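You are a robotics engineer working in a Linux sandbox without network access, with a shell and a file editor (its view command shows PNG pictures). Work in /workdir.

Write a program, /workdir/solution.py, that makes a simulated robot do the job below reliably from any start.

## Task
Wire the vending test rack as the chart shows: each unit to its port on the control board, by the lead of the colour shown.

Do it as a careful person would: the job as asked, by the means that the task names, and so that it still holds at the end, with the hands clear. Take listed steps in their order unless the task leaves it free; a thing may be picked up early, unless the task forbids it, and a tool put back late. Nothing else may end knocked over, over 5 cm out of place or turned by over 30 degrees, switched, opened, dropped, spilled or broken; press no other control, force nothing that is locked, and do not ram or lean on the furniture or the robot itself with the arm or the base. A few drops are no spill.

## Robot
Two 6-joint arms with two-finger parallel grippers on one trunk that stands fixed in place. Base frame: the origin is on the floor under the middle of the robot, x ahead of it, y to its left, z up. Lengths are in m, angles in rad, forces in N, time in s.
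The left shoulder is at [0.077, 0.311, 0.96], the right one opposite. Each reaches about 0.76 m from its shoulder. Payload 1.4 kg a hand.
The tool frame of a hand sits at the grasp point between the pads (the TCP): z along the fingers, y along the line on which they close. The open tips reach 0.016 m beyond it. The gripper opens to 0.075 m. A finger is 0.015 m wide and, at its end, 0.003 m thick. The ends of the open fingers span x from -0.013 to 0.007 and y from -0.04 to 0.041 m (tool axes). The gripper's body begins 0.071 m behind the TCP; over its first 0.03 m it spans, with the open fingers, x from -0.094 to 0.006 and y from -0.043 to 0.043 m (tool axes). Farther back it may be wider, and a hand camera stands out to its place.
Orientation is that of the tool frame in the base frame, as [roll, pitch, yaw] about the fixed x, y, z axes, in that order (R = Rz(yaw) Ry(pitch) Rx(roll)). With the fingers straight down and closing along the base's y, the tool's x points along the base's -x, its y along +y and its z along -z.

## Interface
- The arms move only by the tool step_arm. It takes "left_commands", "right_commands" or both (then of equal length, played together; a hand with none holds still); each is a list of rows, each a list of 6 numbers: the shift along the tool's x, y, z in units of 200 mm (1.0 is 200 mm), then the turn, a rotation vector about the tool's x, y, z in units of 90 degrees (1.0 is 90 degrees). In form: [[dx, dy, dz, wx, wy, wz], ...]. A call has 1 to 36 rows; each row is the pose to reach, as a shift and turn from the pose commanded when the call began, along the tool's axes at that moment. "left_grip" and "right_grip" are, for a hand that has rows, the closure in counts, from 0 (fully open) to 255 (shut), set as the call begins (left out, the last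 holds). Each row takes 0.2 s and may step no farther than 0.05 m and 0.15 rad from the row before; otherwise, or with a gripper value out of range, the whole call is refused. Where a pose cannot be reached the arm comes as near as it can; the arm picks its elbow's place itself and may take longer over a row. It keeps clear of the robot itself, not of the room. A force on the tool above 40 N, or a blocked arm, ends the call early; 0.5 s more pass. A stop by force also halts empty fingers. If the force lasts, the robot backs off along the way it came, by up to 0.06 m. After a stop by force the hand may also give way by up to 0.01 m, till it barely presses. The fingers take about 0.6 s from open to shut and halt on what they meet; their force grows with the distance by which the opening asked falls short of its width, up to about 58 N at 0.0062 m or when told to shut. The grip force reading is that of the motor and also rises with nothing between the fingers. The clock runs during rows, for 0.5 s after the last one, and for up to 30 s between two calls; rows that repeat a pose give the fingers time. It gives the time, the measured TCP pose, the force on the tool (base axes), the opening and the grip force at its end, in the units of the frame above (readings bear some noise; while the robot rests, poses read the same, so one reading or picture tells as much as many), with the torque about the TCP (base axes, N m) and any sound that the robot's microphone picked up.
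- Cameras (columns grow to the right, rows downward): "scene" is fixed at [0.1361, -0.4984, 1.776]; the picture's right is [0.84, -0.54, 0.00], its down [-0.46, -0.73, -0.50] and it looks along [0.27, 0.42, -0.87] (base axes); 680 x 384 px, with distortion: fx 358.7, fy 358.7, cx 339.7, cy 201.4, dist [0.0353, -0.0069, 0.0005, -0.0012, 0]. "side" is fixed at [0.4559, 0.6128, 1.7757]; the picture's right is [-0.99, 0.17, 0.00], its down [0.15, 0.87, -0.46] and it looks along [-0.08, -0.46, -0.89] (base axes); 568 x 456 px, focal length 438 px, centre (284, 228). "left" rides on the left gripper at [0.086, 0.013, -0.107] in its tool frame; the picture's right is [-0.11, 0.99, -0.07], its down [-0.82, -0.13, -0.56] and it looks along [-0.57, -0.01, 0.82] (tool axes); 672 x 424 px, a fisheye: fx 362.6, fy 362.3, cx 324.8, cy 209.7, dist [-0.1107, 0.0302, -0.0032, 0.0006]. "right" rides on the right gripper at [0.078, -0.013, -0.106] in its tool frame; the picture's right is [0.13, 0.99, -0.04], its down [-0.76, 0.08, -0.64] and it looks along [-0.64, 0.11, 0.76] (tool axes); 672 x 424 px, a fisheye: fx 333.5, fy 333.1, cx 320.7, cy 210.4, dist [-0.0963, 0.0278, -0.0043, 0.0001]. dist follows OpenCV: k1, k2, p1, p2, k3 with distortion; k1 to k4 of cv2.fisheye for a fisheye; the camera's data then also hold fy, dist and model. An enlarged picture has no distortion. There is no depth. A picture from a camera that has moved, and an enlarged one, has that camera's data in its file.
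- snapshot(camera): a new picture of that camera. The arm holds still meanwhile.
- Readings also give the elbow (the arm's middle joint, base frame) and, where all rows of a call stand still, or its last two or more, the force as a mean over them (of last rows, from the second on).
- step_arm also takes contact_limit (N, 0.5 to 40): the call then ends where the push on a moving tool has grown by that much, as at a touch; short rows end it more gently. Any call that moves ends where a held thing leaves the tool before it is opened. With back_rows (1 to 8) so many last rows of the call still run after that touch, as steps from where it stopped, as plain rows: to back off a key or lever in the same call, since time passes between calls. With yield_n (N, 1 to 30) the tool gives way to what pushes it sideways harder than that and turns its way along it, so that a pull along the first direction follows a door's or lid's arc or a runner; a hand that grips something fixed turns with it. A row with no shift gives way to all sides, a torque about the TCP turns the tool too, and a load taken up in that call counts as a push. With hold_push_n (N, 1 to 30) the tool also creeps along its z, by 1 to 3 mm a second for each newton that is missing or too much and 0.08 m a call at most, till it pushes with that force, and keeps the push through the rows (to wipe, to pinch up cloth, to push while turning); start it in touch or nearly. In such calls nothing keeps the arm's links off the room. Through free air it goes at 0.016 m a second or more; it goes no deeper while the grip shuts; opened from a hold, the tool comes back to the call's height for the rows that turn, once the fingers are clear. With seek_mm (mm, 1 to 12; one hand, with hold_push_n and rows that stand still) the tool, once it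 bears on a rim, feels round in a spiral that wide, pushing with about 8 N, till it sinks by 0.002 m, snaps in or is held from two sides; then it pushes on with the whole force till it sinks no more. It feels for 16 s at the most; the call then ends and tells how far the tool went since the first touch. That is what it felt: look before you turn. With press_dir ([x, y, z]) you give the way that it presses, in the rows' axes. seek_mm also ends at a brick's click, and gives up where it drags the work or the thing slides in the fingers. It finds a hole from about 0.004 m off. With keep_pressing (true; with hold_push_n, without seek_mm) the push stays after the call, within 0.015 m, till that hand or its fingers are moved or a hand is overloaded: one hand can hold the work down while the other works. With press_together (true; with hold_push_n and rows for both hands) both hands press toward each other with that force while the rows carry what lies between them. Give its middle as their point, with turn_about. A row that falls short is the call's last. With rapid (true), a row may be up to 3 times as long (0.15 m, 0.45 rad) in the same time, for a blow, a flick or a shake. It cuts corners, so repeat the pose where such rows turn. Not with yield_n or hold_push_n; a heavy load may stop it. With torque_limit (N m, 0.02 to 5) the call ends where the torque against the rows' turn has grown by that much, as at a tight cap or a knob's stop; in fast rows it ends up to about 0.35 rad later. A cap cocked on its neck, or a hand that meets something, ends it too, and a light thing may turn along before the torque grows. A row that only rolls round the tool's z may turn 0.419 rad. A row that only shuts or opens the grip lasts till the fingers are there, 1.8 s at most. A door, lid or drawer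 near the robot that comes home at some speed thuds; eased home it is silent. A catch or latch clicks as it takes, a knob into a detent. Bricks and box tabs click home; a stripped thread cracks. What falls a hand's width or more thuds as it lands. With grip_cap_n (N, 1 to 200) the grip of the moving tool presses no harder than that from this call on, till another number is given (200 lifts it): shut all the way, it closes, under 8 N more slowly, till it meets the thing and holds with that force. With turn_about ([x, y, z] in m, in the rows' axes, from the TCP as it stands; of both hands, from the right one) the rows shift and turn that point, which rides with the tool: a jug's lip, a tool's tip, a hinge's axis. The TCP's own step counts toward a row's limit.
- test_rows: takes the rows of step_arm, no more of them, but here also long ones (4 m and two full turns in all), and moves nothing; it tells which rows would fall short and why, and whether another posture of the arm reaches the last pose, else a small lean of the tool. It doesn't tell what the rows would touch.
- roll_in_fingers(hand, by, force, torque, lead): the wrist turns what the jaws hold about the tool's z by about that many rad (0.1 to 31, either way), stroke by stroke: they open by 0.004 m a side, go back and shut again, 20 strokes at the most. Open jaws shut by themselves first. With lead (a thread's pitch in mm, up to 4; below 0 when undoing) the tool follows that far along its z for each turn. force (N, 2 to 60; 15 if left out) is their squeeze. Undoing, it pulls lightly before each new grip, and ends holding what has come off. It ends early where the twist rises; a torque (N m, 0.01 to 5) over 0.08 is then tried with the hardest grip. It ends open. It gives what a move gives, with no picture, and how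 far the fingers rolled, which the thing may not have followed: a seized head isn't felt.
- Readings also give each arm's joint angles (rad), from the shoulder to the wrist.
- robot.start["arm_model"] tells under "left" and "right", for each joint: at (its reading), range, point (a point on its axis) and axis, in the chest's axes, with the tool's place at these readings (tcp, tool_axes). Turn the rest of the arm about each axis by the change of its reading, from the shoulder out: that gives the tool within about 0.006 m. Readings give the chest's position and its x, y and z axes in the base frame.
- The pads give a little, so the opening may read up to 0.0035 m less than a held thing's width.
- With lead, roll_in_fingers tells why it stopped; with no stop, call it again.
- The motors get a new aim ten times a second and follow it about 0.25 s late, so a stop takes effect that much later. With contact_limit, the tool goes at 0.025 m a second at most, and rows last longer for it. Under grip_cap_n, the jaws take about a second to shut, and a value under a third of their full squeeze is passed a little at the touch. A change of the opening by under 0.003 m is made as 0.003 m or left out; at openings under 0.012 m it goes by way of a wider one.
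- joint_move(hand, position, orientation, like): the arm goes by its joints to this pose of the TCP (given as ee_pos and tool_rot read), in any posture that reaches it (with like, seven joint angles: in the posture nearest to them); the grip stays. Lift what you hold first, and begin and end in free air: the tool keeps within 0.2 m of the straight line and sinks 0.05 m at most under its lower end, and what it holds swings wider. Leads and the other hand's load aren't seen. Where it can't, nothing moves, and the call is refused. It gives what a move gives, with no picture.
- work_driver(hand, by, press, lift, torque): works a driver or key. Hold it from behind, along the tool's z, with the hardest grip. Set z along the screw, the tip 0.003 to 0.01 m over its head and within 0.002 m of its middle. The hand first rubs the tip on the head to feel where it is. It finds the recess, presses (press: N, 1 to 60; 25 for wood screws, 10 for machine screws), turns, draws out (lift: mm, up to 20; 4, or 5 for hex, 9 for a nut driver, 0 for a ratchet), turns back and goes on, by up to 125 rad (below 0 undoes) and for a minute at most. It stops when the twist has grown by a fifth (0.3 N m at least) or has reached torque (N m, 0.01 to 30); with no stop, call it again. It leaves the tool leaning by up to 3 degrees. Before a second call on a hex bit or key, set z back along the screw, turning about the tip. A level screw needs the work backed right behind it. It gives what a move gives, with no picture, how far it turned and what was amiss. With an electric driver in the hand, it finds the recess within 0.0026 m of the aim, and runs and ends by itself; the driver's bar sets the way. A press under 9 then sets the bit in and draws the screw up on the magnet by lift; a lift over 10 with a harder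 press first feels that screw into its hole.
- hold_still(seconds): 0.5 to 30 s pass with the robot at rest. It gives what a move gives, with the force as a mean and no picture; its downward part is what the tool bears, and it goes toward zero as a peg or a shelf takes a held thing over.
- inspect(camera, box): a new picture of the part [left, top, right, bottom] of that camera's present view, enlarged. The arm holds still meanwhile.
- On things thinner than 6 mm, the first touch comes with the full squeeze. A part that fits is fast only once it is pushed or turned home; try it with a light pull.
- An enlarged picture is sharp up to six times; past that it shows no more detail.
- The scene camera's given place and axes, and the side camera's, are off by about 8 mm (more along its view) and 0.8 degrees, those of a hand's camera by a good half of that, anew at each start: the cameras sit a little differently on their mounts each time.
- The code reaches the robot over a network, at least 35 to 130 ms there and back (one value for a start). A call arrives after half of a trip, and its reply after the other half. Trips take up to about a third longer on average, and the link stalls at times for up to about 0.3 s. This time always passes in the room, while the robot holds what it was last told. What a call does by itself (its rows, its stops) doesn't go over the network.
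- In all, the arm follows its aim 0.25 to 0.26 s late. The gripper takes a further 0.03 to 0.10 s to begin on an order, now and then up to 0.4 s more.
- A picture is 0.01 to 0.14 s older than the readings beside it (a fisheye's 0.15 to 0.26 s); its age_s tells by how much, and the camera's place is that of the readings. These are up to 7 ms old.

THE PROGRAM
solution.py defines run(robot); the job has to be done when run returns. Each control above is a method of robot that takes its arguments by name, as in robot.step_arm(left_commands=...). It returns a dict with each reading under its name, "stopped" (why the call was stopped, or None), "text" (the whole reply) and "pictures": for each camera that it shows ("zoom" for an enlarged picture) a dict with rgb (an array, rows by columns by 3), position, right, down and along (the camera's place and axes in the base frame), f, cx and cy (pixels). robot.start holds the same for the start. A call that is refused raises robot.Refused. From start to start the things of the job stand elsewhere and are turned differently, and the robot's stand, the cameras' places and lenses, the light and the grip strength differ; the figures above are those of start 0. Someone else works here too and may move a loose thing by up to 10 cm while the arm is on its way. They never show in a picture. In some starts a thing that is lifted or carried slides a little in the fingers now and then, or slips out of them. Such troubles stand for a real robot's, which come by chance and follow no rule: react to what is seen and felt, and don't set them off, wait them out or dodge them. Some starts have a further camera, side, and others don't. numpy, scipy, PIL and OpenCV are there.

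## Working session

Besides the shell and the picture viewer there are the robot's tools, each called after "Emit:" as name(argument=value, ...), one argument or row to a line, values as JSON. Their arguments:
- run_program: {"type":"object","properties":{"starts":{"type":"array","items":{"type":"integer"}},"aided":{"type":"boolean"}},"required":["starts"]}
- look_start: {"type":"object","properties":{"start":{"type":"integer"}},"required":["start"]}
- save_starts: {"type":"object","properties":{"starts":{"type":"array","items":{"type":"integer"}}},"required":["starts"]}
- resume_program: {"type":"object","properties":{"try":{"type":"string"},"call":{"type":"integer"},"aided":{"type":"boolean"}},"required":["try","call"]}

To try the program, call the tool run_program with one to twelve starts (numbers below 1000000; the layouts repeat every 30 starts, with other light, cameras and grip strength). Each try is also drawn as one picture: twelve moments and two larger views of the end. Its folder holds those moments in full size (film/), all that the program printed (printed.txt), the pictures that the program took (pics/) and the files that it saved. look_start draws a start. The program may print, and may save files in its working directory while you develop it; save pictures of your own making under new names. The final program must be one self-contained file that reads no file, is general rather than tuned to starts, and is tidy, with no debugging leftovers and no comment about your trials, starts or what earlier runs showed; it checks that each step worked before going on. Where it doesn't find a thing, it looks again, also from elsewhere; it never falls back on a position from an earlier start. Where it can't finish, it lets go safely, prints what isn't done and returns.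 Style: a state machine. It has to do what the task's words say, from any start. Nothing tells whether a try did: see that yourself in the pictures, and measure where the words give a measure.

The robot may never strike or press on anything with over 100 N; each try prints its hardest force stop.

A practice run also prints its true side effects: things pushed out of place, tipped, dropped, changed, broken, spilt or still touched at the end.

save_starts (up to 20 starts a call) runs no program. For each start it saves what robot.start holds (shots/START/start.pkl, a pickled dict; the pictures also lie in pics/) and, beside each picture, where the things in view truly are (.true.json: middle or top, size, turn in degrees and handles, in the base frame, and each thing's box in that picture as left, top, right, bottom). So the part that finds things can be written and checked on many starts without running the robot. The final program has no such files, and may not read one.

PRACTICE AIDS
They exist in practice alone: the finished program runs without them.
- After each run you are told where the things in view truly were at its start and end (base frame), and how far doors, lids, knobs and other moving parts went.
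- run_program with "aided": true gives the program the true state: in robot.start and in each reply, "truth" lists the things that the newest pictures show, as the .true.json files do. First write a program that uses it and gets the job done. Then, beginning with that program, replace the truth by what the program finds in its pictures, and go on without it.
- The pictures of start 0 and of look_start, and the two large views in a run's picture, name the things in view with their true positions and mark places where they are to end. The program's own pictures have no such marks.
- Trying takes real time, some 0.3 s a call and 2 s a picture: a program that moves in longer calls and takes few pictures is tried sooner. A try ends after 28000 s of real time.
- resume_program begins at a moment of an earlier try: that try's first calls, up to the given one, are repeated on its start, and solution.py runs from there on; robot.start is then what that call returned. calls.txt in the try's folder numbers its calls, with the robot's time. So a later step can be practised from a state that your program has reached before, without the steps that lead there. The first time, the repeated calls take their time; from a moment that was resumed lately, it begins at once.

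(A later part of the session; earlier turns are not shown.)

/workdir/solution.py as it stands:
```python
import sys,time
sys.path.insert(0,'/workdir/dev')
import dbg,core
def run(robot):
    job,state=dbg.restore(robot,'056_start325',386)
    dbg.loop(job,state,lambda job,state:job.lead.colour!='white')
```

```bash
cd /workdir && cat dev/p5_arm.py dev/p6_scene.py
```

```text
# ---------------------------------------------------------------------------------------------- the arms

OPEN = 0.075
JOINT_GIVE = np.array([0, 0.04, 0.025, 0.02, 0, 0])
STIFFNESS = np.array([80.0, 80.0, 80.0, 10.0, 10.0, 10.0])
CAMERA_FIELD = np.array([0.85, 0.62])
FINGERTIPS = np.array([[0.004, -0.039, 0.016], [0.004, 0.039, 0.016]])


class Chain:
    """Forward and inverse kinematics of one arm, for many poses at once."""

    def __init__(self, model, chest):
        self.used = [k for k, axis in enumerate(model["axis"]) if norm(np.array(axis)) > 0.5]
        self.rest = np.array(model["at"])[self.used]
        self.low, self.high = np.array(model["range"])[self.used].T
        self.points = apply(chest, np.array(model["point"])[self.used])
        self.axes = unit(np.array(model["axis"])[self.used]) @ chest[:3, :3].T
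        self.tool = chest @ pose(model["tcp"], Rotation.from_matrix(np.array(model["tool_axes"]).T).as_matrix())

    def forward(self, angles):
        """Tool poses, joint places and joint axes for rows of joint angles."""
        R, shift = np.tile(np.eye(3), (len(angles), 1, 1)), np.zeros((len(angles), 3))
        places, axes = [], []
        for point, axis, turn in zip(self.points, self.axes, (angles - self.rest).T):
            places.append(R @ point + shift)
            axes.append(R @ axis)
            K = np.cross(np.eye(3), axis)
            R = R @ (np.eye(3) + np.sin(turn)[:, None, None] * K + (1 - np.cos(turn))[:, None, None] * (K @ K))
            shift = places[-1] - R @ point
        tools = np.tile(np.eye(4), (len(angles), 1, 1))
        tools[:, :3, :3], tools[:, :3, 3] = R, shift
        return tools @ self.tool, np.stack(places, 1), np.stack(axes, 1)

    def sag(self, angles):
        """How far each joint gives under the hand's weight."""
        tools, places, axes = self.forward(angles)
        weight_at = (places[:, -1] + tools[:, :3, 3]) / 2
        return (np.cross(weight_at[:, None] - places, -UP) * axes).sum(2) * JOINT_GIVE

    def solve(self, targets, margin=0.0, near=None):
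        """Joint angles for tool poses, and whether each is reached with the elbow bent and off the limits."""
        targets = np.array(targets).reshape(-1, 4, 4)
        upper_arm, forearm = unit(np.diff(self.points[1:4], axis=0))
        low, high = self.low + margin, self.high - margin
        low[2] = self.rest[2] - np.arccos(upper_arm @ forearm) + max(0.03, 0.2 + 3 * margin)
        angles = np.broadcast_to(np.clip(self.rest if near is None else near, low, high), (len(targets), 6))
        for _ in range(40):
            tools, places, axes = self.forward(angles)
            shift = targets[:, :3, 3] - tools[:, :3, 3]
            turn = rotvec(targets[:, :3, :3] @ tools[:, :3, :3].transpose(0, 2, 1))
            error = np.concatenate([shift, 0.25 * turn], 1)
            Jt = np.concatenate([np.cross(axes, tools[:, None, :3, 3] - places), 0.25 * axes], 2)
            damping = (1e-5 + 0.02 * norm(error))[:, None, None] * np.eye(6)
            for _ in range(2):
                step = np.linalg.solve(Jt @ Jt.transpose(0, 2, 1) + damping, Jt @ error[..., None])[..., 0]
                Jt[np.where(step < 0, angles <= low, angles >= high)] = 0
            angles = np.clip(angles + step * np.minimum(1, 0.5 / (norm(step) + 1e-9))[:, None], low, high)
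            if norm(step).max() < 2e-5:
                break
        return angles, norm(error) < 1e-3


def picture_pose(picture):
    axes = np.array([picture["right"], picture["down"], picture["along"]], float).T
    return pose(picture["position"], Rotation.from_matrix(axes).as_matrix())


class Arm:
    """One arm with its camera. All poses that go in and out are the hand's true ones, in the rack's frame.

    They differ from the readings by the joints' offsets and sag; the offsets and the rack's place are learnt
    from sights of the rack.
    """

    def __init__(self, robot, name):
        self.robot, self.name, self.partner = robot, name, None
        self.side = 1 if name == "left" else -1
        start = robot.start
        self.chain = Chain(start["arm_model"][name], pose(start["chest position"], np.array(start["chest axes"]).T))
        self.base, self.offsets, self.snaps = np.eye(4), np.zeros(6), 0
        self.read(start)
        self.command, self.command_known = self.angles.copy(), True
        self.lens = {key: value for key, value in start["pictures"][name].items() if key != "rgb"}
        self.given_mount = inv(self.reading) @ picture_pose(self.lens)
        self.mount = self.given_mount.copy()

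    def read(self, reply):
        rotation = Rotation.from_euler("xyz", reply[self.name + "_tool_rot"]).as_matrix()
        self.angles = np.array(reply[self.name + "_joint angles"])[self.chain.used]
        self.take_reading(pose(reply[self.name + "_ee_pos"], rotation))
        self.force = self.base[:3, :3] @ reply[self.name + "_contact_force"]
        self.width = reply[self.name + "_width"]
        self.listen(reply)

    def listen(self, reply):
        self.snaps += "snap" in (reply.get("heard") or "")

    def take_reading(self, reading):
        self.reading = reading
        self.angles = self.chain.solve(reading, -0.2, self.angles)[0][0]

    def true_pose(self, angles):
        angles = np.atleast_2d(angles)
        return self.base @ self.chain.forward(angles + self.offsets + self.chain.sag(angles))[0]

    def solve(self, poses, margin=0.03):
        """The motor angles that put the hand at each pose, and whether the arm can take them."""
        true_angles, reached = self.chain.solve(inv(self.base) @ np.array(poses), -0.1)
        angles = true_angles - self.offsets
        angles -= self.chain.sag(angles - self.chain.sag(angles))
        allowed, within = self.chain.solve(self.chain.forward(angles)[0], margin, angles + 1e-3)
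        return allowed, reached & within

    @property
    def tool(self):
        return self.true_pose(self.angles)[0]

    @property
    def aim(self):
        return self.true_pose(self.command)[0]

    @property
    def lag(self):
        return norm((self.aim - self.tool)[:3, 3])

    @property
    def shoulder(self):
        return apply(self.base, self.chain.points[1])

    def stretch(self, place):
        return norm((place - self.shoulder)[:2])

    def calibrate(self, sights):
        """Fits the rack's place and the joints' offsets to pairs of motor angles and camera poses."""
        angles, cameras = (np.array(column) for column in zip(*sights))
        rough = cameras[0] @ inv(self.chain.forward(angles[:1])[0][0] @ self.mount)
        mount = self.mount
        spread = np.r_[0.004, 0.004, 1e-4, 0.01, 0.01, 0.06, 0.06, 0.06, [0.001] * 3, [0.008] * 3]

        def misfit(x):
            self.base = level(x[:3], x[3]) @ pose(rotation=rot([x[4], x[5], 0]))
            self.offsets, self.mount = x[6:12], nudged(mount, x[12:18])
            errors = [np.r_[difference(T @ self.mount, camera)] for T, camera in zip(self.true_pose(angles), cameras)]
            return np.r_[(errors / np.repeat([0.0015, 0.004], 3)).ravel(), x[4:] / spread]

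        fit = least_squares(misfit, np.r_[rough[:3, 3], heading_of(rough), np.zeros(14)], loss="soft_l1")
        return np.median(np.abs(misfit(fit.x))) < 2

    def centre_camera(self, views):
        """Corrects the camera's place on the hand by the open fingertips, which stay dark in all the views."""
        brightest = cv2.GaussianBlur(np.max([view.rgb.max(2) for view in views], 0), (0, 0), 0.7)
        view = View(dict(rgb=views[0].rgb, f=views[0].f, cx=views[0].centre[0], cy=views[0].centre[1]), self.mount)
        span = 0.14 * view.f
        across, ahead = np.meshgrid(np.arange(-span, span, 0.25), np.arange(-1.5 * span, span, 0.25))
        tips = []
        for tip in FINGERTIPS:
            pixel = view.project(tip)
            forward = unit(pixel - view.project(tip + [0, 0.003 * np.sign(tip[1]), -0.02]))
            grid = pixel + ahead[..., None] * forward + across[..., None] * [-forward[1], forward[0]]
            patch = sample(brightest, grid)
            dark, light = np.percentile(patch, [2, 60])
            labels, count = ndimage.label(patch < 0.55 * dark + 0.45 * light)
            if not count:
                return False
            finger = labels == 1 + np.argmax(np.bincount(labels.ravel())[1:])
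            tips.append(grid[finger & (ahead > ahead[finger].max() - 0.005 * view.f)].mean(0))
        fit = least_squares(lambda shift: (view.project(FINGERTIPS - shift) - tips).ravel(), np.zeros(3))
        if norm(fit.x) > 0.035 or norm(fit.fun) > 0.02 * view.f:
            return False
        self.mount = shifted(self.mount, fit.x)
        return True

    def within_reach(self, T):
        """This pose, drawn toward the shoulder as far as it takes to reach it."""
        inward = unit((self.shoulder - T[:3, 3]) * [1, 1, 0])
        poses = [shifted(T, inward * shift) for shift in np.arange(0, 0.25, 0.01)]
        return poses[np.argmax(self.solve(poses)[1])]

    def drive(self, path, width=None, **options):
        """Runs through motor angles, with a row for each or more. Gives why the robot stopped early, or None."""
        if width is not None:
            options[self.name + "_grip"] = int(round(255 * (1 - width / OPEN)))
        path = np.array([self.command, *path])
        for _ in range(2):
            poses = self.chain.forward(path)[0]
            counts = [len(between(A, B, 0.045, 0.14)) for A, B in zip(poses, poses[1:])]
            path = np.vstack([path[0], *[np.linspace(a, b, n + 1)[1:] for a, b, n in zip(path, path[1:], counts)]])
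        for first in range(1, len(path), 36):
            part = path[first:first + 36]
            steps = inv(self.chain.forward(self.command[None])[0][0]) @ self.chain.forward(part)[0]
            rows = [[*map(float, T[:3, 3] / 0.2), *map(float, rotvec(T[:3, :3]) / (np.pi / 2))] for T in steps]
            reply = self.robot.step_arm(**{self.name + "_commands": rows}, **options)
            self.read(reply)
            self.partner.read(reply)
            self.command = part[-1]
            if "out of reach" in reply["text"]:
                self.command, self.command_known = self.angles, False
            if reply["stopped"]:
                for arm in (self, self.partner):
                    arm.command, arm.command_known = arm.angles, False
                return reply["stopped"]
        return None

    def restate(self):
        """Rows count from the pose last commanded. Where the robot has altered that, it is given anew, close by
        and with the joints off their limits."""
        angles, like = self.chain.solve(self.reading, 0.08, self.angles)[0], np.zeros(7)
        like[self.chain.used], target = angles[0], self.chain.forward(angles)[0][0]
        orientation = Rotation.from_matrix(target[:3, :3]).as_euler("xyz")
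        with contextlib.suppress(self.robot.Refused):
            self.read(self.robot.joint_move(hand=self.name, position=target[:3, 3].tolist(),
                                            orientation=orientation.tolist(), like=like.tolist()))
            self.command, self.command_known = angles[0], True

    def move(self, *waypoints, step=0.04, rest=0, **options):
        """Goes along straight lines through the waypoints and stands for rest rows."""
        poses = route([self.aim, *waypoints], step)
        return self.drive(self.solve(poses + poses[-1:] * rest, 0.01)[0], **options)

    def grip(self, width):
        self.drive([self.command] * 3, width=width)

    def correct(self, target, step=0.015):
        """Goes to a pose close by, allowing for how far friction leaves the hand from its aim."""
        shift, turn = difference(self.tool, self.aim)
        share = 1 / max(1, norm(shift) / 0.008, norm(turn) / 0.04)
        self.move(pose(target[:3, 3] + share * shift, rot(share * turn) @ target[:3, :3]), step=step, rest=1)

    def settle(self, target, within):
        """Corrects till the hand rests this near to a pose. False if something holds it back."""
        for _ in range(3):
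            self.correct(target)
            if norm((target - self.tool)[:3, 3]) < within or self.lag > 0.014:
                break
        return norm((target - self.tool)[:3, 3]) < within + 0.005

    def loaded(self, target, point, force):
        """The motor angles at which the soft joints hold the hand at a pose while a point of it exerts a force."""
        angles = self.solve([target], 0.01)[0][0]
        _, places, axes = self.chain.forward((angles + self.offsets)[None])
        leverage = np.cross(axes[0], apply(inv(self.base), point) - places[0]) @ self.base[:3, :3].T
        return angles + leverage @ force / STIFFNESS

    def look(self, target, half_width):
        """A picture round a point; half_width is the tangent of half the angle that it spans."""
        local = apply(inv(self.tool @ self.mount), target)
        wanted = local[:2] / max(local[2], 1e-3)
        middle = np.clip(wanted, -CAMERA_FIELD, CAMERA_FIELD)
        off = norm(unit(np.r_[wanted, 1]) - unit(np.r_[middle, 1]))
        return self.picture(middle, max(half_width, min(half_width + off, 0.7)))

    def picture(self, middle, half_width):
        lens = self.lens
        K = np.array([[lens["f"], 0, lens["cx"]], [0, lens.get("fy", lens["f"]), lens["cy"]], [0, 0, 1]])
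        ends = np.add(middle, [[[-half_width, 0], [half_width, 0]]])
        (left, row_a), (right, row_b) = cv2.fisheye.distortPoints(ends, K, np.array(lens["dist"], float))[0]
        row = int(np.clip((row_a + row_b) / 2, 8, 415))
        left = int(np.clip(left, 0, 640))
        box = [left, row - 8, int(np.clip(right, left + 24, 672)), row + 8]
        reply = self.robot.inspect(camera=self.name, box=box)
        picture = reply["pictures"]["zoom"]
        self.listen(reply)
        self.take_reading(picture_pose(picture) @ inv(self.given_mount))
        return View(picture, self.tool @ self.mount)


# ---------------------------------------------------------------------------------------------- room for the hand

FINGER_PROFILE = np.array([[-0.094, -0.070], [-0.094, -0.061], [-0.077, -0.057], [-0.057, -0.047], [-0.040, -0.033],
                           [-0.023, -0.015], [-0.013, 0], [0, 0.016], [0.006, 0.016], [0.006, 0], [0.006, -0.02],
                           [0.006, -0.045], [0.006, -0.070]])


def hand_spheres(arm, width):
    """Middles (in the tool's frame) and radii of spheres that stand for fingers, gripper body and camera."""
    profile = np.concatenate([FINGER_PROFILE, (FINGER_PROFILE[1:] + FINGER_PROFILE[:-1]) / 2])
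    fingers = [[x, sign * (width / 2 + np.interp(-z, [-0.016, 0, 0.06], [0.003, 0.006, 0.025])), z, 0]
               for x, z in profile for sign in (-1, 1)]
    body = itertools.product((-0.072, -0.044, -0.016), (-0.022, 0.022), (-0.093, -0.125), [0.024])
    wrist = [[-0.044, 0, z, 0.04] for z in (-0.16, -0.2, -0.24)] + [[-0.135, 0, -0.17, 0.055]]
    camera = np.linspace([*apply(arm.mount, [0, 0, -0.02]), 0.024], [0, 0, -0.13, 0.012], 5)
    spheres = np.array([*fingers, *body, *wrist, *camera])
    return spheres[:, :3], spheres[:, 3]


def box_distance(points, frame, boxes):
    """The distance from each point to the nearest of these boxes (below zero: inside it)."""
    local = apply(inv(frame), points).astype(np.float32)
    nearest = np.inf
    for low, high in boxes.astype(np.float32):
        out = np.maximum(low - local, local - high)
        nearest = np.minimum(nearest, norm(np.maximum(out, 0)) + np.minimum(out.max(-1), 0))
    return nearest


def seat(socket):
    """The pose of a plug that is home in this socket."""
    return pose([-BODY_HALF, SOCKETS[socket], SOCKET_HEIGHT])


class Scene:
    """What is known of the things round the rack."""

    def __init__(self):
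        self.chart = None
        self.table_middle, self.table_radius = np.zeros(3), 1.0
        self.loose = {colour: [] for colour in INKS}
        self.filled = set()

    def fixtures(self):
        chart = [] if self.chart is None else [(self.chart, CHART_SHEET)]
        return [(np.eye(4), RACK_PARTS), *chart, *[(seat(socket), PLUG_BOX) for socket in self.filled]]

    def others(self, plug):
        return [other for plugs in self.loose.values() for other in plugs if other is not plug]

    def inside_edge(self, places):
        return self.table_radius - norm((places - self.table_middle)[..., :2])

    def on_bare_table(self, places):
        return (self.inside_edge(places) > 0) & (box_distance(places, np.eye(4), RACK_PARTS) > 0.004)

    def hidden(self, view, places):
        """Which places are behind the rack or the chart as this camera sees them."""
        hidden = np.zeros(len(places), bool)
        for frame, boxes in self.fixtures():
            local = apply(inv(frame), places)[:, None]
            sight = apply(inv(frame), view.camera[:3, 3]) - local
            crossings = (boxes.transpose(1, 0, 2)[:, None] - local) / np.where(sight == 0, 1e-9, sight)
            hidden |= (np.maximum(crossings.min(0).max(-1), 0) < np.minimum(crossings.max(0).min(-1), 1)).any(1)
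        return hidden

    def room(self, arm, poses, width, plugs=()):
        """The gap between the hand, at each of these poses, and the rack, the chart and the plugs."""
        middles, radii = hand_spheres(arm, width)
        poses = np.asarray(poses)
        points = middles @ poses[:, :3, :3].transpose(0, 2, 1) + poses[:, None, :3, 3]
        things = self.fixtures() + [(plug, PLUG_BOX) for plug in plugs]
        gaps = [box_distance(points, *thing) for thing in things] + [points[..., 2] + 0.02 * (radii == 0)]
        return (np.min(gaps, 0) - radii).min(1)

    def carry_over(self, change):
        """Moves all that is known into the frame of a rack that stands elsewhere."""
        self.chart = None if self.chart is None else change @ self.chart
        self.table_middle = apply(change, self.table_middle)
        self.loose = {colour: [change @ plug for plug in plugs] for colour, plugs in self.loose.items()}
```

```bash
cd /workdir && cat dev/p7_hand.py; cat dev/dbg.py; cat dev/stub_full.py
```

```text
# ---------------------------------------------------------------------------------------------- what a hand can do

HOIST_HEIGHT = 0.45
LIGHT_STRAIN, FIRM_STRAIN = 0.028, 0.055
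OVERVIEWS = ((-0.07, 0.16, 0.2, 0, 22), (-0.09, 0.05, 0.16, -10, 35), (-0.12, 0.24, 0.24, -20, 25))


def hold_at(lean):
    """The hand's pose against a plug that it holds by the rear of the body, with the fingertips off the table."""
    return pose([-0.016 * np.sin(lean), 0, 0.016 * np.cos(lean) - 0.0013], tool_axes(0, lean))


def twisted(yaw, tilt):
    """The offset of a grasp that is askew to its plug. The jaws will turn the plug, so they take it deeper."""
    askew = abs(np.sin(yaw))
    deeper = [0.005 * ramp(askew, 0.45, 0.75), 0, -0.0025 * ramp(askew, 0.3, 0.55)]
    return pose(rotation=rot(UP * yaw) @ rot(AHEAD * tilt)) @ pose(deeper)


class Grasp:
    def __init__(self, plug, twist, hold, opening):
        self.plug, self.twist, self.hold, self.opening, self.pitch = plug, twist, hold, opening, 0.0

    def tool(self):
        plug = level(self.plug[:3, 3], heading_of(self.plug)) @ pose(rotation=rot(LEFT * self.pitch))
        return plug @ self.twist @ self.hold


class Hand(Arm):
    """An arm that knows the scene and keeps clear of it."""

    def __init__(self, robot, name, scene):
        super().__init__(robot, name)
        self.scene = scene
        self.hold = self.off_rack = None
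        self.failed_grasps = []

    @property
    def held(self):
        return self.tool @ inv(self.hold)

    def mirrored(self, x, y, z, heading, lean):
        """A pose given for the left hand (angles in degrees), as this hand takes it on its own side."""
        return self.within_reach(pose([x, self.side * y, z], tool_axes(self.side * heading * DEG, lean * DEG)))

    def way_to(self, target):
        """Waypoints to a pose that rise as far as it takes to pass over what is in the way."""
        ends, ways = np.array([self.aim, target]), []
        gaps = self.scene.room(self, ends, self.width)
        for height in (0, 0.08, 0.12, 0.16, 0.2, 0.25, 0.3):
            raised = [self.within_reach(shifted(T, UP * max(0, height - T[2, 3]))) for T in ends]
            poses = np.array(route([ends[0], *raised, target], 0.015))
            from_ends = norm(poses[:, None, :3, 3] - ends[:, :3, 3])
            wanted = np.minimum(0.025, (gaps - 0.003 + 0.1 * from_ends).min(1))
            ways.append((min(0, (self.scene.room(self, poses, self.width) - wanted).min()), [*raised, target]))
            if ways[-1][0] == 0:
                break
        return max(ways, key=lambda way: way[0])[1]

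    def travel(self, target, step=0.04, **options):
        for _ in range(2):
            self.move(*self.way_to(target), step=step, **options)
            if self.command_known:
                break
            self.restate()

    def park(self):
        place = self.base @ pose([0.28, 0.45 * self.side, 1.0], tool_axes(0, 20 * DEG))
        if norm(np.r_[difference(self.aim, place)]) > 0.05:
            self.travel(place)

    def sight_rack(self):
        """Places the hand against the rack anew. As the rack may have slid, all else is shifted alike in its frame."""
        rack = track_rack(self.look(np.array([0, np.clip(self.tool[1, 3], -0.22, 0.21), SOCKET_HEIGHT]), 0.75))
        if rack is None:
            rack = find_rack(self.picture([0, -0.2], 1.0))
        if rack is None:
            return False
        assumed, seen = self.tool[:3, 3], apply(inv(rack), self.tool[:3, 3])
        change = level([*seen[:2], assumed[2]], -heading_of(rack)) @ pose(-assumed)
        self.scene.carry_over(change)
        self.partner.base = change @ self.partner.base
        self.base = shifted(change @ self.base, (seen - assumed)[2] * UP)
        return True

    def overlook_rack(self):
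        for sight in OVERVIEWS:
            self.travel(self.mirrored(*sight), width=OPEN, rest=1)
            if self.sight_rack():
                return True
        return False

    def close_up(self, plug):
        distance = norm(plug[:3, 3] - (self.tool @ self.mount)[:3, 3])
        return self.look(plug[:3, 3], np.clip(0.04 / distance, 0.16, 0.3))

    def confirm(self, lead, plug, reach=0.015):
        """A closer look at a plug that should lie about here. Gives its pose and how sure that is."""
        guesses = [level([*plug[:2, 3], PLUG_HEIGHT], heading_of(plug) + turn * DEG) for turn in (0, -15, 15)]
        return lying_plug(self.close_up(plug), lead.colour, lead.shape, guesses, reach)

    def plan_grasp(self, plug, width, leans, yaws, goals, tilts):
        """The best grasp on a plug with which the hand can bring it to a goal (the earlier ones are preferred),
        and that goal; or None. Grasps like those that have failed are shunned."""
        holds, others = np.array([hold_at(lean * DEG) for lean in leans]), self.scene.others(plug)
        ends = (np.array(goals) @ holds[:, None]).reshape(-1, 4, 4)
        served = (self.solve(ends)[1] & (self.scene.room(self, ends, width) > 0.001)).reshape(len(holds), -1)
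        choices = np.array(list(itertools.product(np.flatnonzero(served.any(1)), yaws, tilts)))
        if not len(choices):
            return None
        for opening in width + np.array([0.022, 0.013]):
            grasps = [Grasp(plug, twisted(yaw * DEG, tilt * DEG), holds[k], opening) for k, yaw, tilt in choices]
            tools = np.array([grasp.tool() for grasp in grasps])
            room = np.min([self.scene.room(self, [shifted(T, UP * rise) for T in tools], opening, others)
                           for rise in (0, 0.03, 0.06)], 0)
            goal = served.argmax(1)[choices[:, 0]]
            askew = np.abs(wrap(2 * choices[:, 1] * DEG)) / 2 + np.abs(choices[:, 2]) * DEG
            cost = 0.1 * choices[:, 0] + askew + 0.3 * goal + 2 * (np.abs(choices[:, 1]) > 90)
            cost = cost - 80 * np.minimum(room, 0.014) + 0.5 * ~self.solve(tools, 0.1)[1]
            for failed in self.failed_near(plug):
                cost += np.exp(-(norm(rotvec(tools[:, :3, :3] @ failed[:3, :3].T)) / 0.2) ** 2)
            cost[(room < 0.004) | ~self.solve(tools, 0.045)[1]] = np.inf
            if np.isfinite(cost.min()):
                return grasps[np.argmin(cost)], goals[goal[np.argmin(cost)]]
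        return None

    def refit(self, grasp, plug):
        """Fits a grasp to where its plug is now seen, following the plug's pitch as far as there is room."""
        grasp.plug = plug
        for grasp.pitch in np.linspace(-np.arcsin(plug[2, 0]), 0, 5):
            if self.scene.room(self, [grasp.tool()], grasp.opening)[0] > 0.003 and self.solve([grasp.tool()])[1][0]:
                break

    def failed_near(self, plug):
        return [tool for tool in self.failed_grasps if norm((tool - plug)[:2, 3]) < 0.02]

    def has_plug(self, shape):
        return 0.0105 < self.width < shape.width + 0.0015

    def measure_hold(self, lead):
        """Looks how the plug sits in the fingers. False if it is not seen there."""
        if not self.has_plug(lead.shape):
            return False
        view = self.close_up(self.held)
        plug, score = held_plug(view, lead.colour, lead.shape, self.held)
        if score < 0.42 or filling(view, lead.colour, lead.shape, plug) < 0.25:
            return False
        self.hold = inv(plug) @ self.tool
        return True

    def can_insert(self):
        """The plug sits so that fingers, gripper and camera stay clear when it goes home."""
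        return self.hold[0, 3] < -0.003 and 31 * DEG < np.arcsin(self.hold[0, 2]) < 54 * DEG

    def pull(self, *waypoints, strain=LIGHT_STRAIN):
        """Draws a lead along in short stages. False, with the cable eased, as soon as it holds the hand back."""
        eased = self.aim
        for stage in route([self.aim, *waypoints], 0.03):
            if self.move(stage, step=0.025) or self.lag > strain:
                self.move(eased, step=0.025)
                return False
            eased = stage if self.lag < LIGHT_STRAIN else eased
        return True

    def press(self, plug, force, sideways=0.0):
        """Pushes the held plug ahead with this force. Bearing down as well keeps the rack's ends from sliding,
        and the arm's aim near the hand."""
        on_feet = force * (0.5 + 0.5 * abs(plug[1, 3]) / FOOT_Y)
        least = max(0.1 * force * (force > 9) + 0.25 * min(force, 0), (on_feet - SLIDING_FORCE) / FOOT_FRICTION)
        for down in np.arange(least, least + 13):
            angles = self.loaded(plug @ self.hold, plug[:3, 3] + BODY_HALF * AHEAD, [force, sideways, -down])
            if norm((self.true_pose(angles)[0] - self.tool)[:3, 3]) < 0.16 or down > 0.55 * force:
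                break
        return self.drive([(self.command + angles) / 2, angles, angles])

    def first_reached(self, poses, margin):
        reached = self.solve(poses, margin)[1]
        return poses[np.argmax(reached) if reached.any() else -1]

    def tip_rack(self, way):
        """Pushes a unit's face up and away with one pad (1), or draws it nearer by its top's rear edge (-1),
        till two of the rack's feet are just off the table."""
        if way > 0:
            contact, width, gap = np.array([0.003, OPEN / 2 * -self.side, 0.016]), OPEN, -0.02
            touches = [pose(FRONT_TOPS[self.name], tool_axes(-self.side * np.pi / 2, 0, self.side * lean * DEG))
                       for lean in (32, 38, 44)]
        else:
            contact, width, gap = np.array([0.006, 0, -0.012]), 0.012, 0.012
            touches = [pose(REAR_TOPS[self.name], tool_axes(0, lean * DEG, 30 * DEG)) for lean in range(14, 45, 3)]
        self.off_rack = self.first_reached([shifted(T, gap * AHEAD) @ pose(-contact) for T in touches], 0.12)
        upward = 0.55 if way > 0 else min(0.3, np.tan(36 * DEG - np.arcsin(self.off_rack[0, 2])))
        self.travel(shifted(self.off_rack, 0.04 * UP), width=width)
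        self.move(self.off_rack, shifted(self.off_rack, -1.5 * gap * AHEAD), step=0.012, rest=1)
        touch = shifted(self.off_rack, (self.tool - self.off_rack)[0, 3] * AHEAD)
        force, gone = 6.0, 0.0
        while True:
            tipped = np.clip(gone - 0.0004 * force, 0, 0.045)
            enough = tipped > 0.011 or force > 25 or norm(difference(self.tool, self.aim)[1]) > 0.56
            push = (1 - tipped / 0.075 - 0.05 * enough) * np.array([way * force, 0, min(upward * force, force - 5)])
            target = shifted(touch, [way * (gone + 0.002), 0, 0.7 * min(tipped, 0.015)])
            if self.drive([self.loaded(target, apply(target, contact), push)]) or enough:
                return
            before, gone = gone, way * (apply(self.tool, contact) - apply(touch, contact))[0]
            force += gone - before < 0.002

    def lower_rack(self):
        if self.off_rack is not None:
            self.drive(np.linspace(self.command, self.solve([self.off_rack], 0.01)[0][0], 18))
            self.off_rack = None
            self.move(shifted(self.aim, 0.06 * UP), step=0.02)
            self.overlook_rack()
            self.park()

    def aloft(self, x, y):
        """A pose high over this place on the hand's own side, leant forward as far as it takes to reach it."""
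        poses = [pose([x, self.side * y, HOIST_HEIGHT]) @ hold_at(lean * DEG) for lean in range(40, 71, 5)]
        return self.within_reach(self.first_reached(poses, 0.03))

    def in_socket(self, lead, socket):
        """The pose of this lead's plug in a socket, or None if none is seen there."""
        view, home = self.close_up(seat(socket)), seat(socket)
        guesses = [shifted(home, -AHEAD * out) for out in (0, 0.004, 0.008)]
        score, plug = match_plug(view, lead.colour, lead.shape, guesses, 0.003)
        plug, support = fit_plug(view, lead.colour, lead.shape, plug, home, np.r_[0.01, 0.001, 1e-4, [0.02] * 3])
        return plug if min(score, support) > 0.3 and filling(view, lead.colour, lead.shape, plug) > 0.4 else None

    def let_go(self, retreat):
        self.grip(min(OPEN, self.width + 0.014))
        self.hold = None
        self.move(shifted(self.aim, retreat), step=0.015, rest=1)


from harness import *
import core,functools,traceback
from core import *
from exp import true_rack,true_plugs
def fmt(x):
    if isinstance(x,np.ndarray) and x.shape==(4,4): return show(x)
    if isinstance(x,(tuple,list)): return '('+', '.join(map(fmt,x))+')'
    if isinstance(x,(float,np.floating)): return '%.2f'%x
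    if isinstance(x,Grasp): return f'twist {show(x.twist)[10:]} hold {show(x.hold)} open {x.opening:.3f} plug {show(x.plug)}'
    return str(x)
def spy(cls,name,extra=lambda s,*a:''):
    f=getattr(cls,name)
    @functools.wraps(f)
    def g(s,*a,**k):
        r=f(s,*a,**k);print('     ',name,fmt(r),extra(s,*a));return r
    setattr(cls,name,g)
spy(Hand,'confirm');spy(Hand,'plan_grasp');spy(Hand,'in_socket');spy(Hand,'measure_hold',lambda s,*a:f'w {s.width} {fmt(s.hold)}')
spy(Arm,'centre_camera',lambda s,*a:np.round((s.mount-s.given_mount)[:3,3]*1e3,1));spy(Arm,'calibrate',lambda s,*a:fmt(inv(s.base)))
spy(Hand,'sight_rack',lambda s,*a:'W '+fmt(inv(s.base)) if s.hold is None else fmt(s.held))
spy(Hand,'press',lambda s,p,f,*a:f'F {f} {'snap'*s.snaps} read {np.round(s.force,1)} enc {fmt(s.held)} w {s.width}')
_d=Arm.drive
def drive(s,*a,**k):
    r=_d(s,*a,**k)
    if r or s.robot.last.get('heard'): print('      !!',s.name,r,s.robot.last.get('heard'),fmt(s.tool),np.round(s.force,1))
    fr=sys._getframe(1)
    if fr.f_code.co_name in('tip_rack','tug') and fr.f_locals['force']>8:print('      ',fr.f_code.co_name,fr.f_locals['force'],np.round(s.tool[:3,3]*1e3,1),'lag %.3f'%s.lag,np.round(s.force),s.width)
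    return r
spy(Hand,'pull',lambda s,*a:np.round(s.tool[:3,3]*1e3));spy(Arm,'settle',lambda s,T,w:np.round((s.tool-T)[:3,3]*1e3,1))
Arm.drive=drive
def save(job,state):
    os.makedirs('st',exist_ok=True);robot=job.hands[0].robot
    for h in job.hands:h.robot=None
    pickle.dump((job,state.__name__),open(f'st/{robot.n:04d}.pkl','wb'))
    for h in job.hands:h.robot=robot
def loop(job,state,stop=lambda job,state:False):
    robot=job.hands[0].robot;t0=time.time();last=-1
    while state and not stop(job,state):
        tr=''
        if robot.rack and job.lead: tr=fmt(true_plugs(robot.truth,job.lead.colour,true_rack([robot.rack])))
        print(f'[{robot.n}] t={robot.clock:.0f} rt={time.time()-t0:.0f}',state.__name__.upper(),job.lead and job.lead.colour,job.socket,tr if state.__name__ in('plan','enter','choose_lead','check','drag','put_back') else '')
        if robot.n!=last: save(job,state)
        last=robot.n
        try: state=state()
        except Exception: traceback.print_exc(file=sys.stdout);break
    print('END',sorted(job.scene.filled),len(job.scene.filled))
def run(robot,stop=lambda job,state:False):
    sys.stdout=open('out.txt','w',1)
    job=Job(Proxy(robot));loop(job,job.calibrate,stop)
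def patch(job):
    if not hasattr(job,'latched'):
        job.latched=set(job.scene.filled);job.repushes=dict.fromkeys(SOCKETS,0)
        for h in job.hands:h.snaps=0;h.failed_grasps=[]
    for h in job.hands:h.__dict__.setdefault('off_rack',None);h.__dict__.setdefault('command_known',True)
    job.hands[1].partner,job.hands[0].partner=job.hands
    for l in job.leads:l.__dict__.setdefault('tippings',0);l.__dict__.setdefault('caught',False)
    return job
def restore(robot,run,n):
    sys.stdout=open('out.txt','w',1)
    job,name=pickle.load(open(f'/workdir/runs/{run}/st/{n:04d}.pkl','rb'));robot=Proxy(robot,n)
    for h in job.hands:h.robot=robot
    return patch(job),getattr(job,name,None)
import sys,time
sys.path.insert(0,'/workdir/dev')
import dbg,core
core.PICKS_PER_LEAD=10
def run(robot):
    t=time.time(); dbg.run(robot,lambda job,state:time.time()-t>3000)
```

```bash
cd /workdir && cp dev/core.py solution.py && awk 'length>120' solution.py && sed -n 1,60p solution.py && cat tmp/s.sh && cat tmp/sum.py
```

```text
"""Wires the vending test rack as its chart shows.

The hand cameras read the chart, locate the rack by its socket plates and fit a model to each plug, on the
table and in the fingers. A state machine then takes plug after plug to its socket and checks that it is home.
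Poses are 4x4 matrices in the rack's frame: its origin is on the table under the middle of the front face, x goes
into the rack, y to the left and z up. Lengths are in m, angles in rad.
"""
import contextlib
import itertools

import cv2
import numpy as np
from scipy import ndimage
from scipy.optimize import least_squares, linear_sum_assignment
from scipy.spatial.transform import Rotation

DEG = np.pi / 180
AHEAD, LEFT, UP = np.eye(3)


# ---------------------------------------------------------------------------------------------- geometry

def pose(position=(0, 0, 0), rotation=None):
    T = np.eye(4)
    T[:3, 3] = position
    if rotation is not None:
        T[:3, :3] = rotation
    return T


def rot(vector):
    return Rotation.from_rotvec(vector).as_matrix()


def rotvec(matrix):
    return Rotation.from_matrix(matrix).as_rotvec()


def inv(T):
    return pose(-T[:3, :3].T @ T[:3, 3], T[:3, :3].T)


def apply(T, points):
    return np.asarray(points) @ T[:3, :3].T + T[:3, 3]


def shifted(T, shift):
    return pose(T[:3, 3] + shift, T[:3, :3])


def nudged(T, step):
    """T shifted by step[:3] and turned by step[3:6], in its own axes."""
    return T @ pose(step[:3], rot(step[3:6]))


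def difference(A, B):
    """The shift and the turn, in fixed axes, that lead from pose A to pose B."""
    return B[:3, 3] - A[:3, 3], rotvec(B[:3, :3] @ A[:3, :3].T)


python3 /workdir/tmp/sum.py "$@" | grep -vE "^    [a-z]+@[0-9]+:( l-*PHcL)? lPH?caeuR\([A-Z]+,1[0-9]\) lPcaeuR\([A-Z]+,1[0-9]\)(R{10}<finish>)?$" | sed -e "s/'B', 'BILLS', 'C', 'COINS', 'D', 'DISPLAY', 'E', 'KEYPAD', 'MOTOR'\]/OK/" -e 's/ FINISH.*S\b//'
import sys,re,glob
ab=dict(CHOOSE_LEAD='',LOCATE='l',PLAN='',PICK='P',CARRY='c',ALIGN='a',ENTER='e',PUSH='u',CHECK='R',DRAG='D',PLAN_DRAG='',SET_ASIDE='s',PUT_BACK='T',BACK_OUT='b',REGRIP='G',HOIST='H',LAY_DOWN='L',RECOVER='X',FREE='F',LAND='',WITHDRAW='W')
for p in sys.argv[1:]:
  for d in sorted(glob.glob(f'/workdir/runs/{p}*'),key=lambda d:int(d.split('start')[1])):
    o='';col=None;last=''
    for l in open(d+'/out.txt'):
        m=re.match(r'\[(\d+)\] t=(\d+) rt=(\d+) (\w+) (\w+) (\w+)',l)
        if m:
            if m[4]=='LOCATE' and m[5]!=col: col=m[5];o+=f'\n    {col}@{m[1]}:'
            o+=(' ' if m[4]=='LOCATE' else '')+ab.get(m[4],f'<{m[4].lower()}>' if col else '');last=m[0]
            if m[4]=='CHECK':o+=f'({m[6][:2]},{F})' if F else '';F=''
        elif 'press' in l:
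            if 'snap' in l and F=='-':F=re.search(r' F (\S+)',l)[1]
        elif '!!' in l and ' None ' not in l:o+='!'
        elif 'plan_grasp None' in l:o+='-'
        elif 'measure_hold False' in l:o+='?'
        elif 'in_socket None' in l:o+='0'
        elif 'sight_rack False' in l:o+='#'
        elif 'centre_camera False' in l:o+=' nocentre'
        elif l.startswith('END') or 'Error' in l or 'Refused' in l:o+='\n    '+l.strip()[-70:]
        if m and m[4] in('ENTER','REGRIP'):F='-'
    print(d.split('/')[-1],last,o)
```

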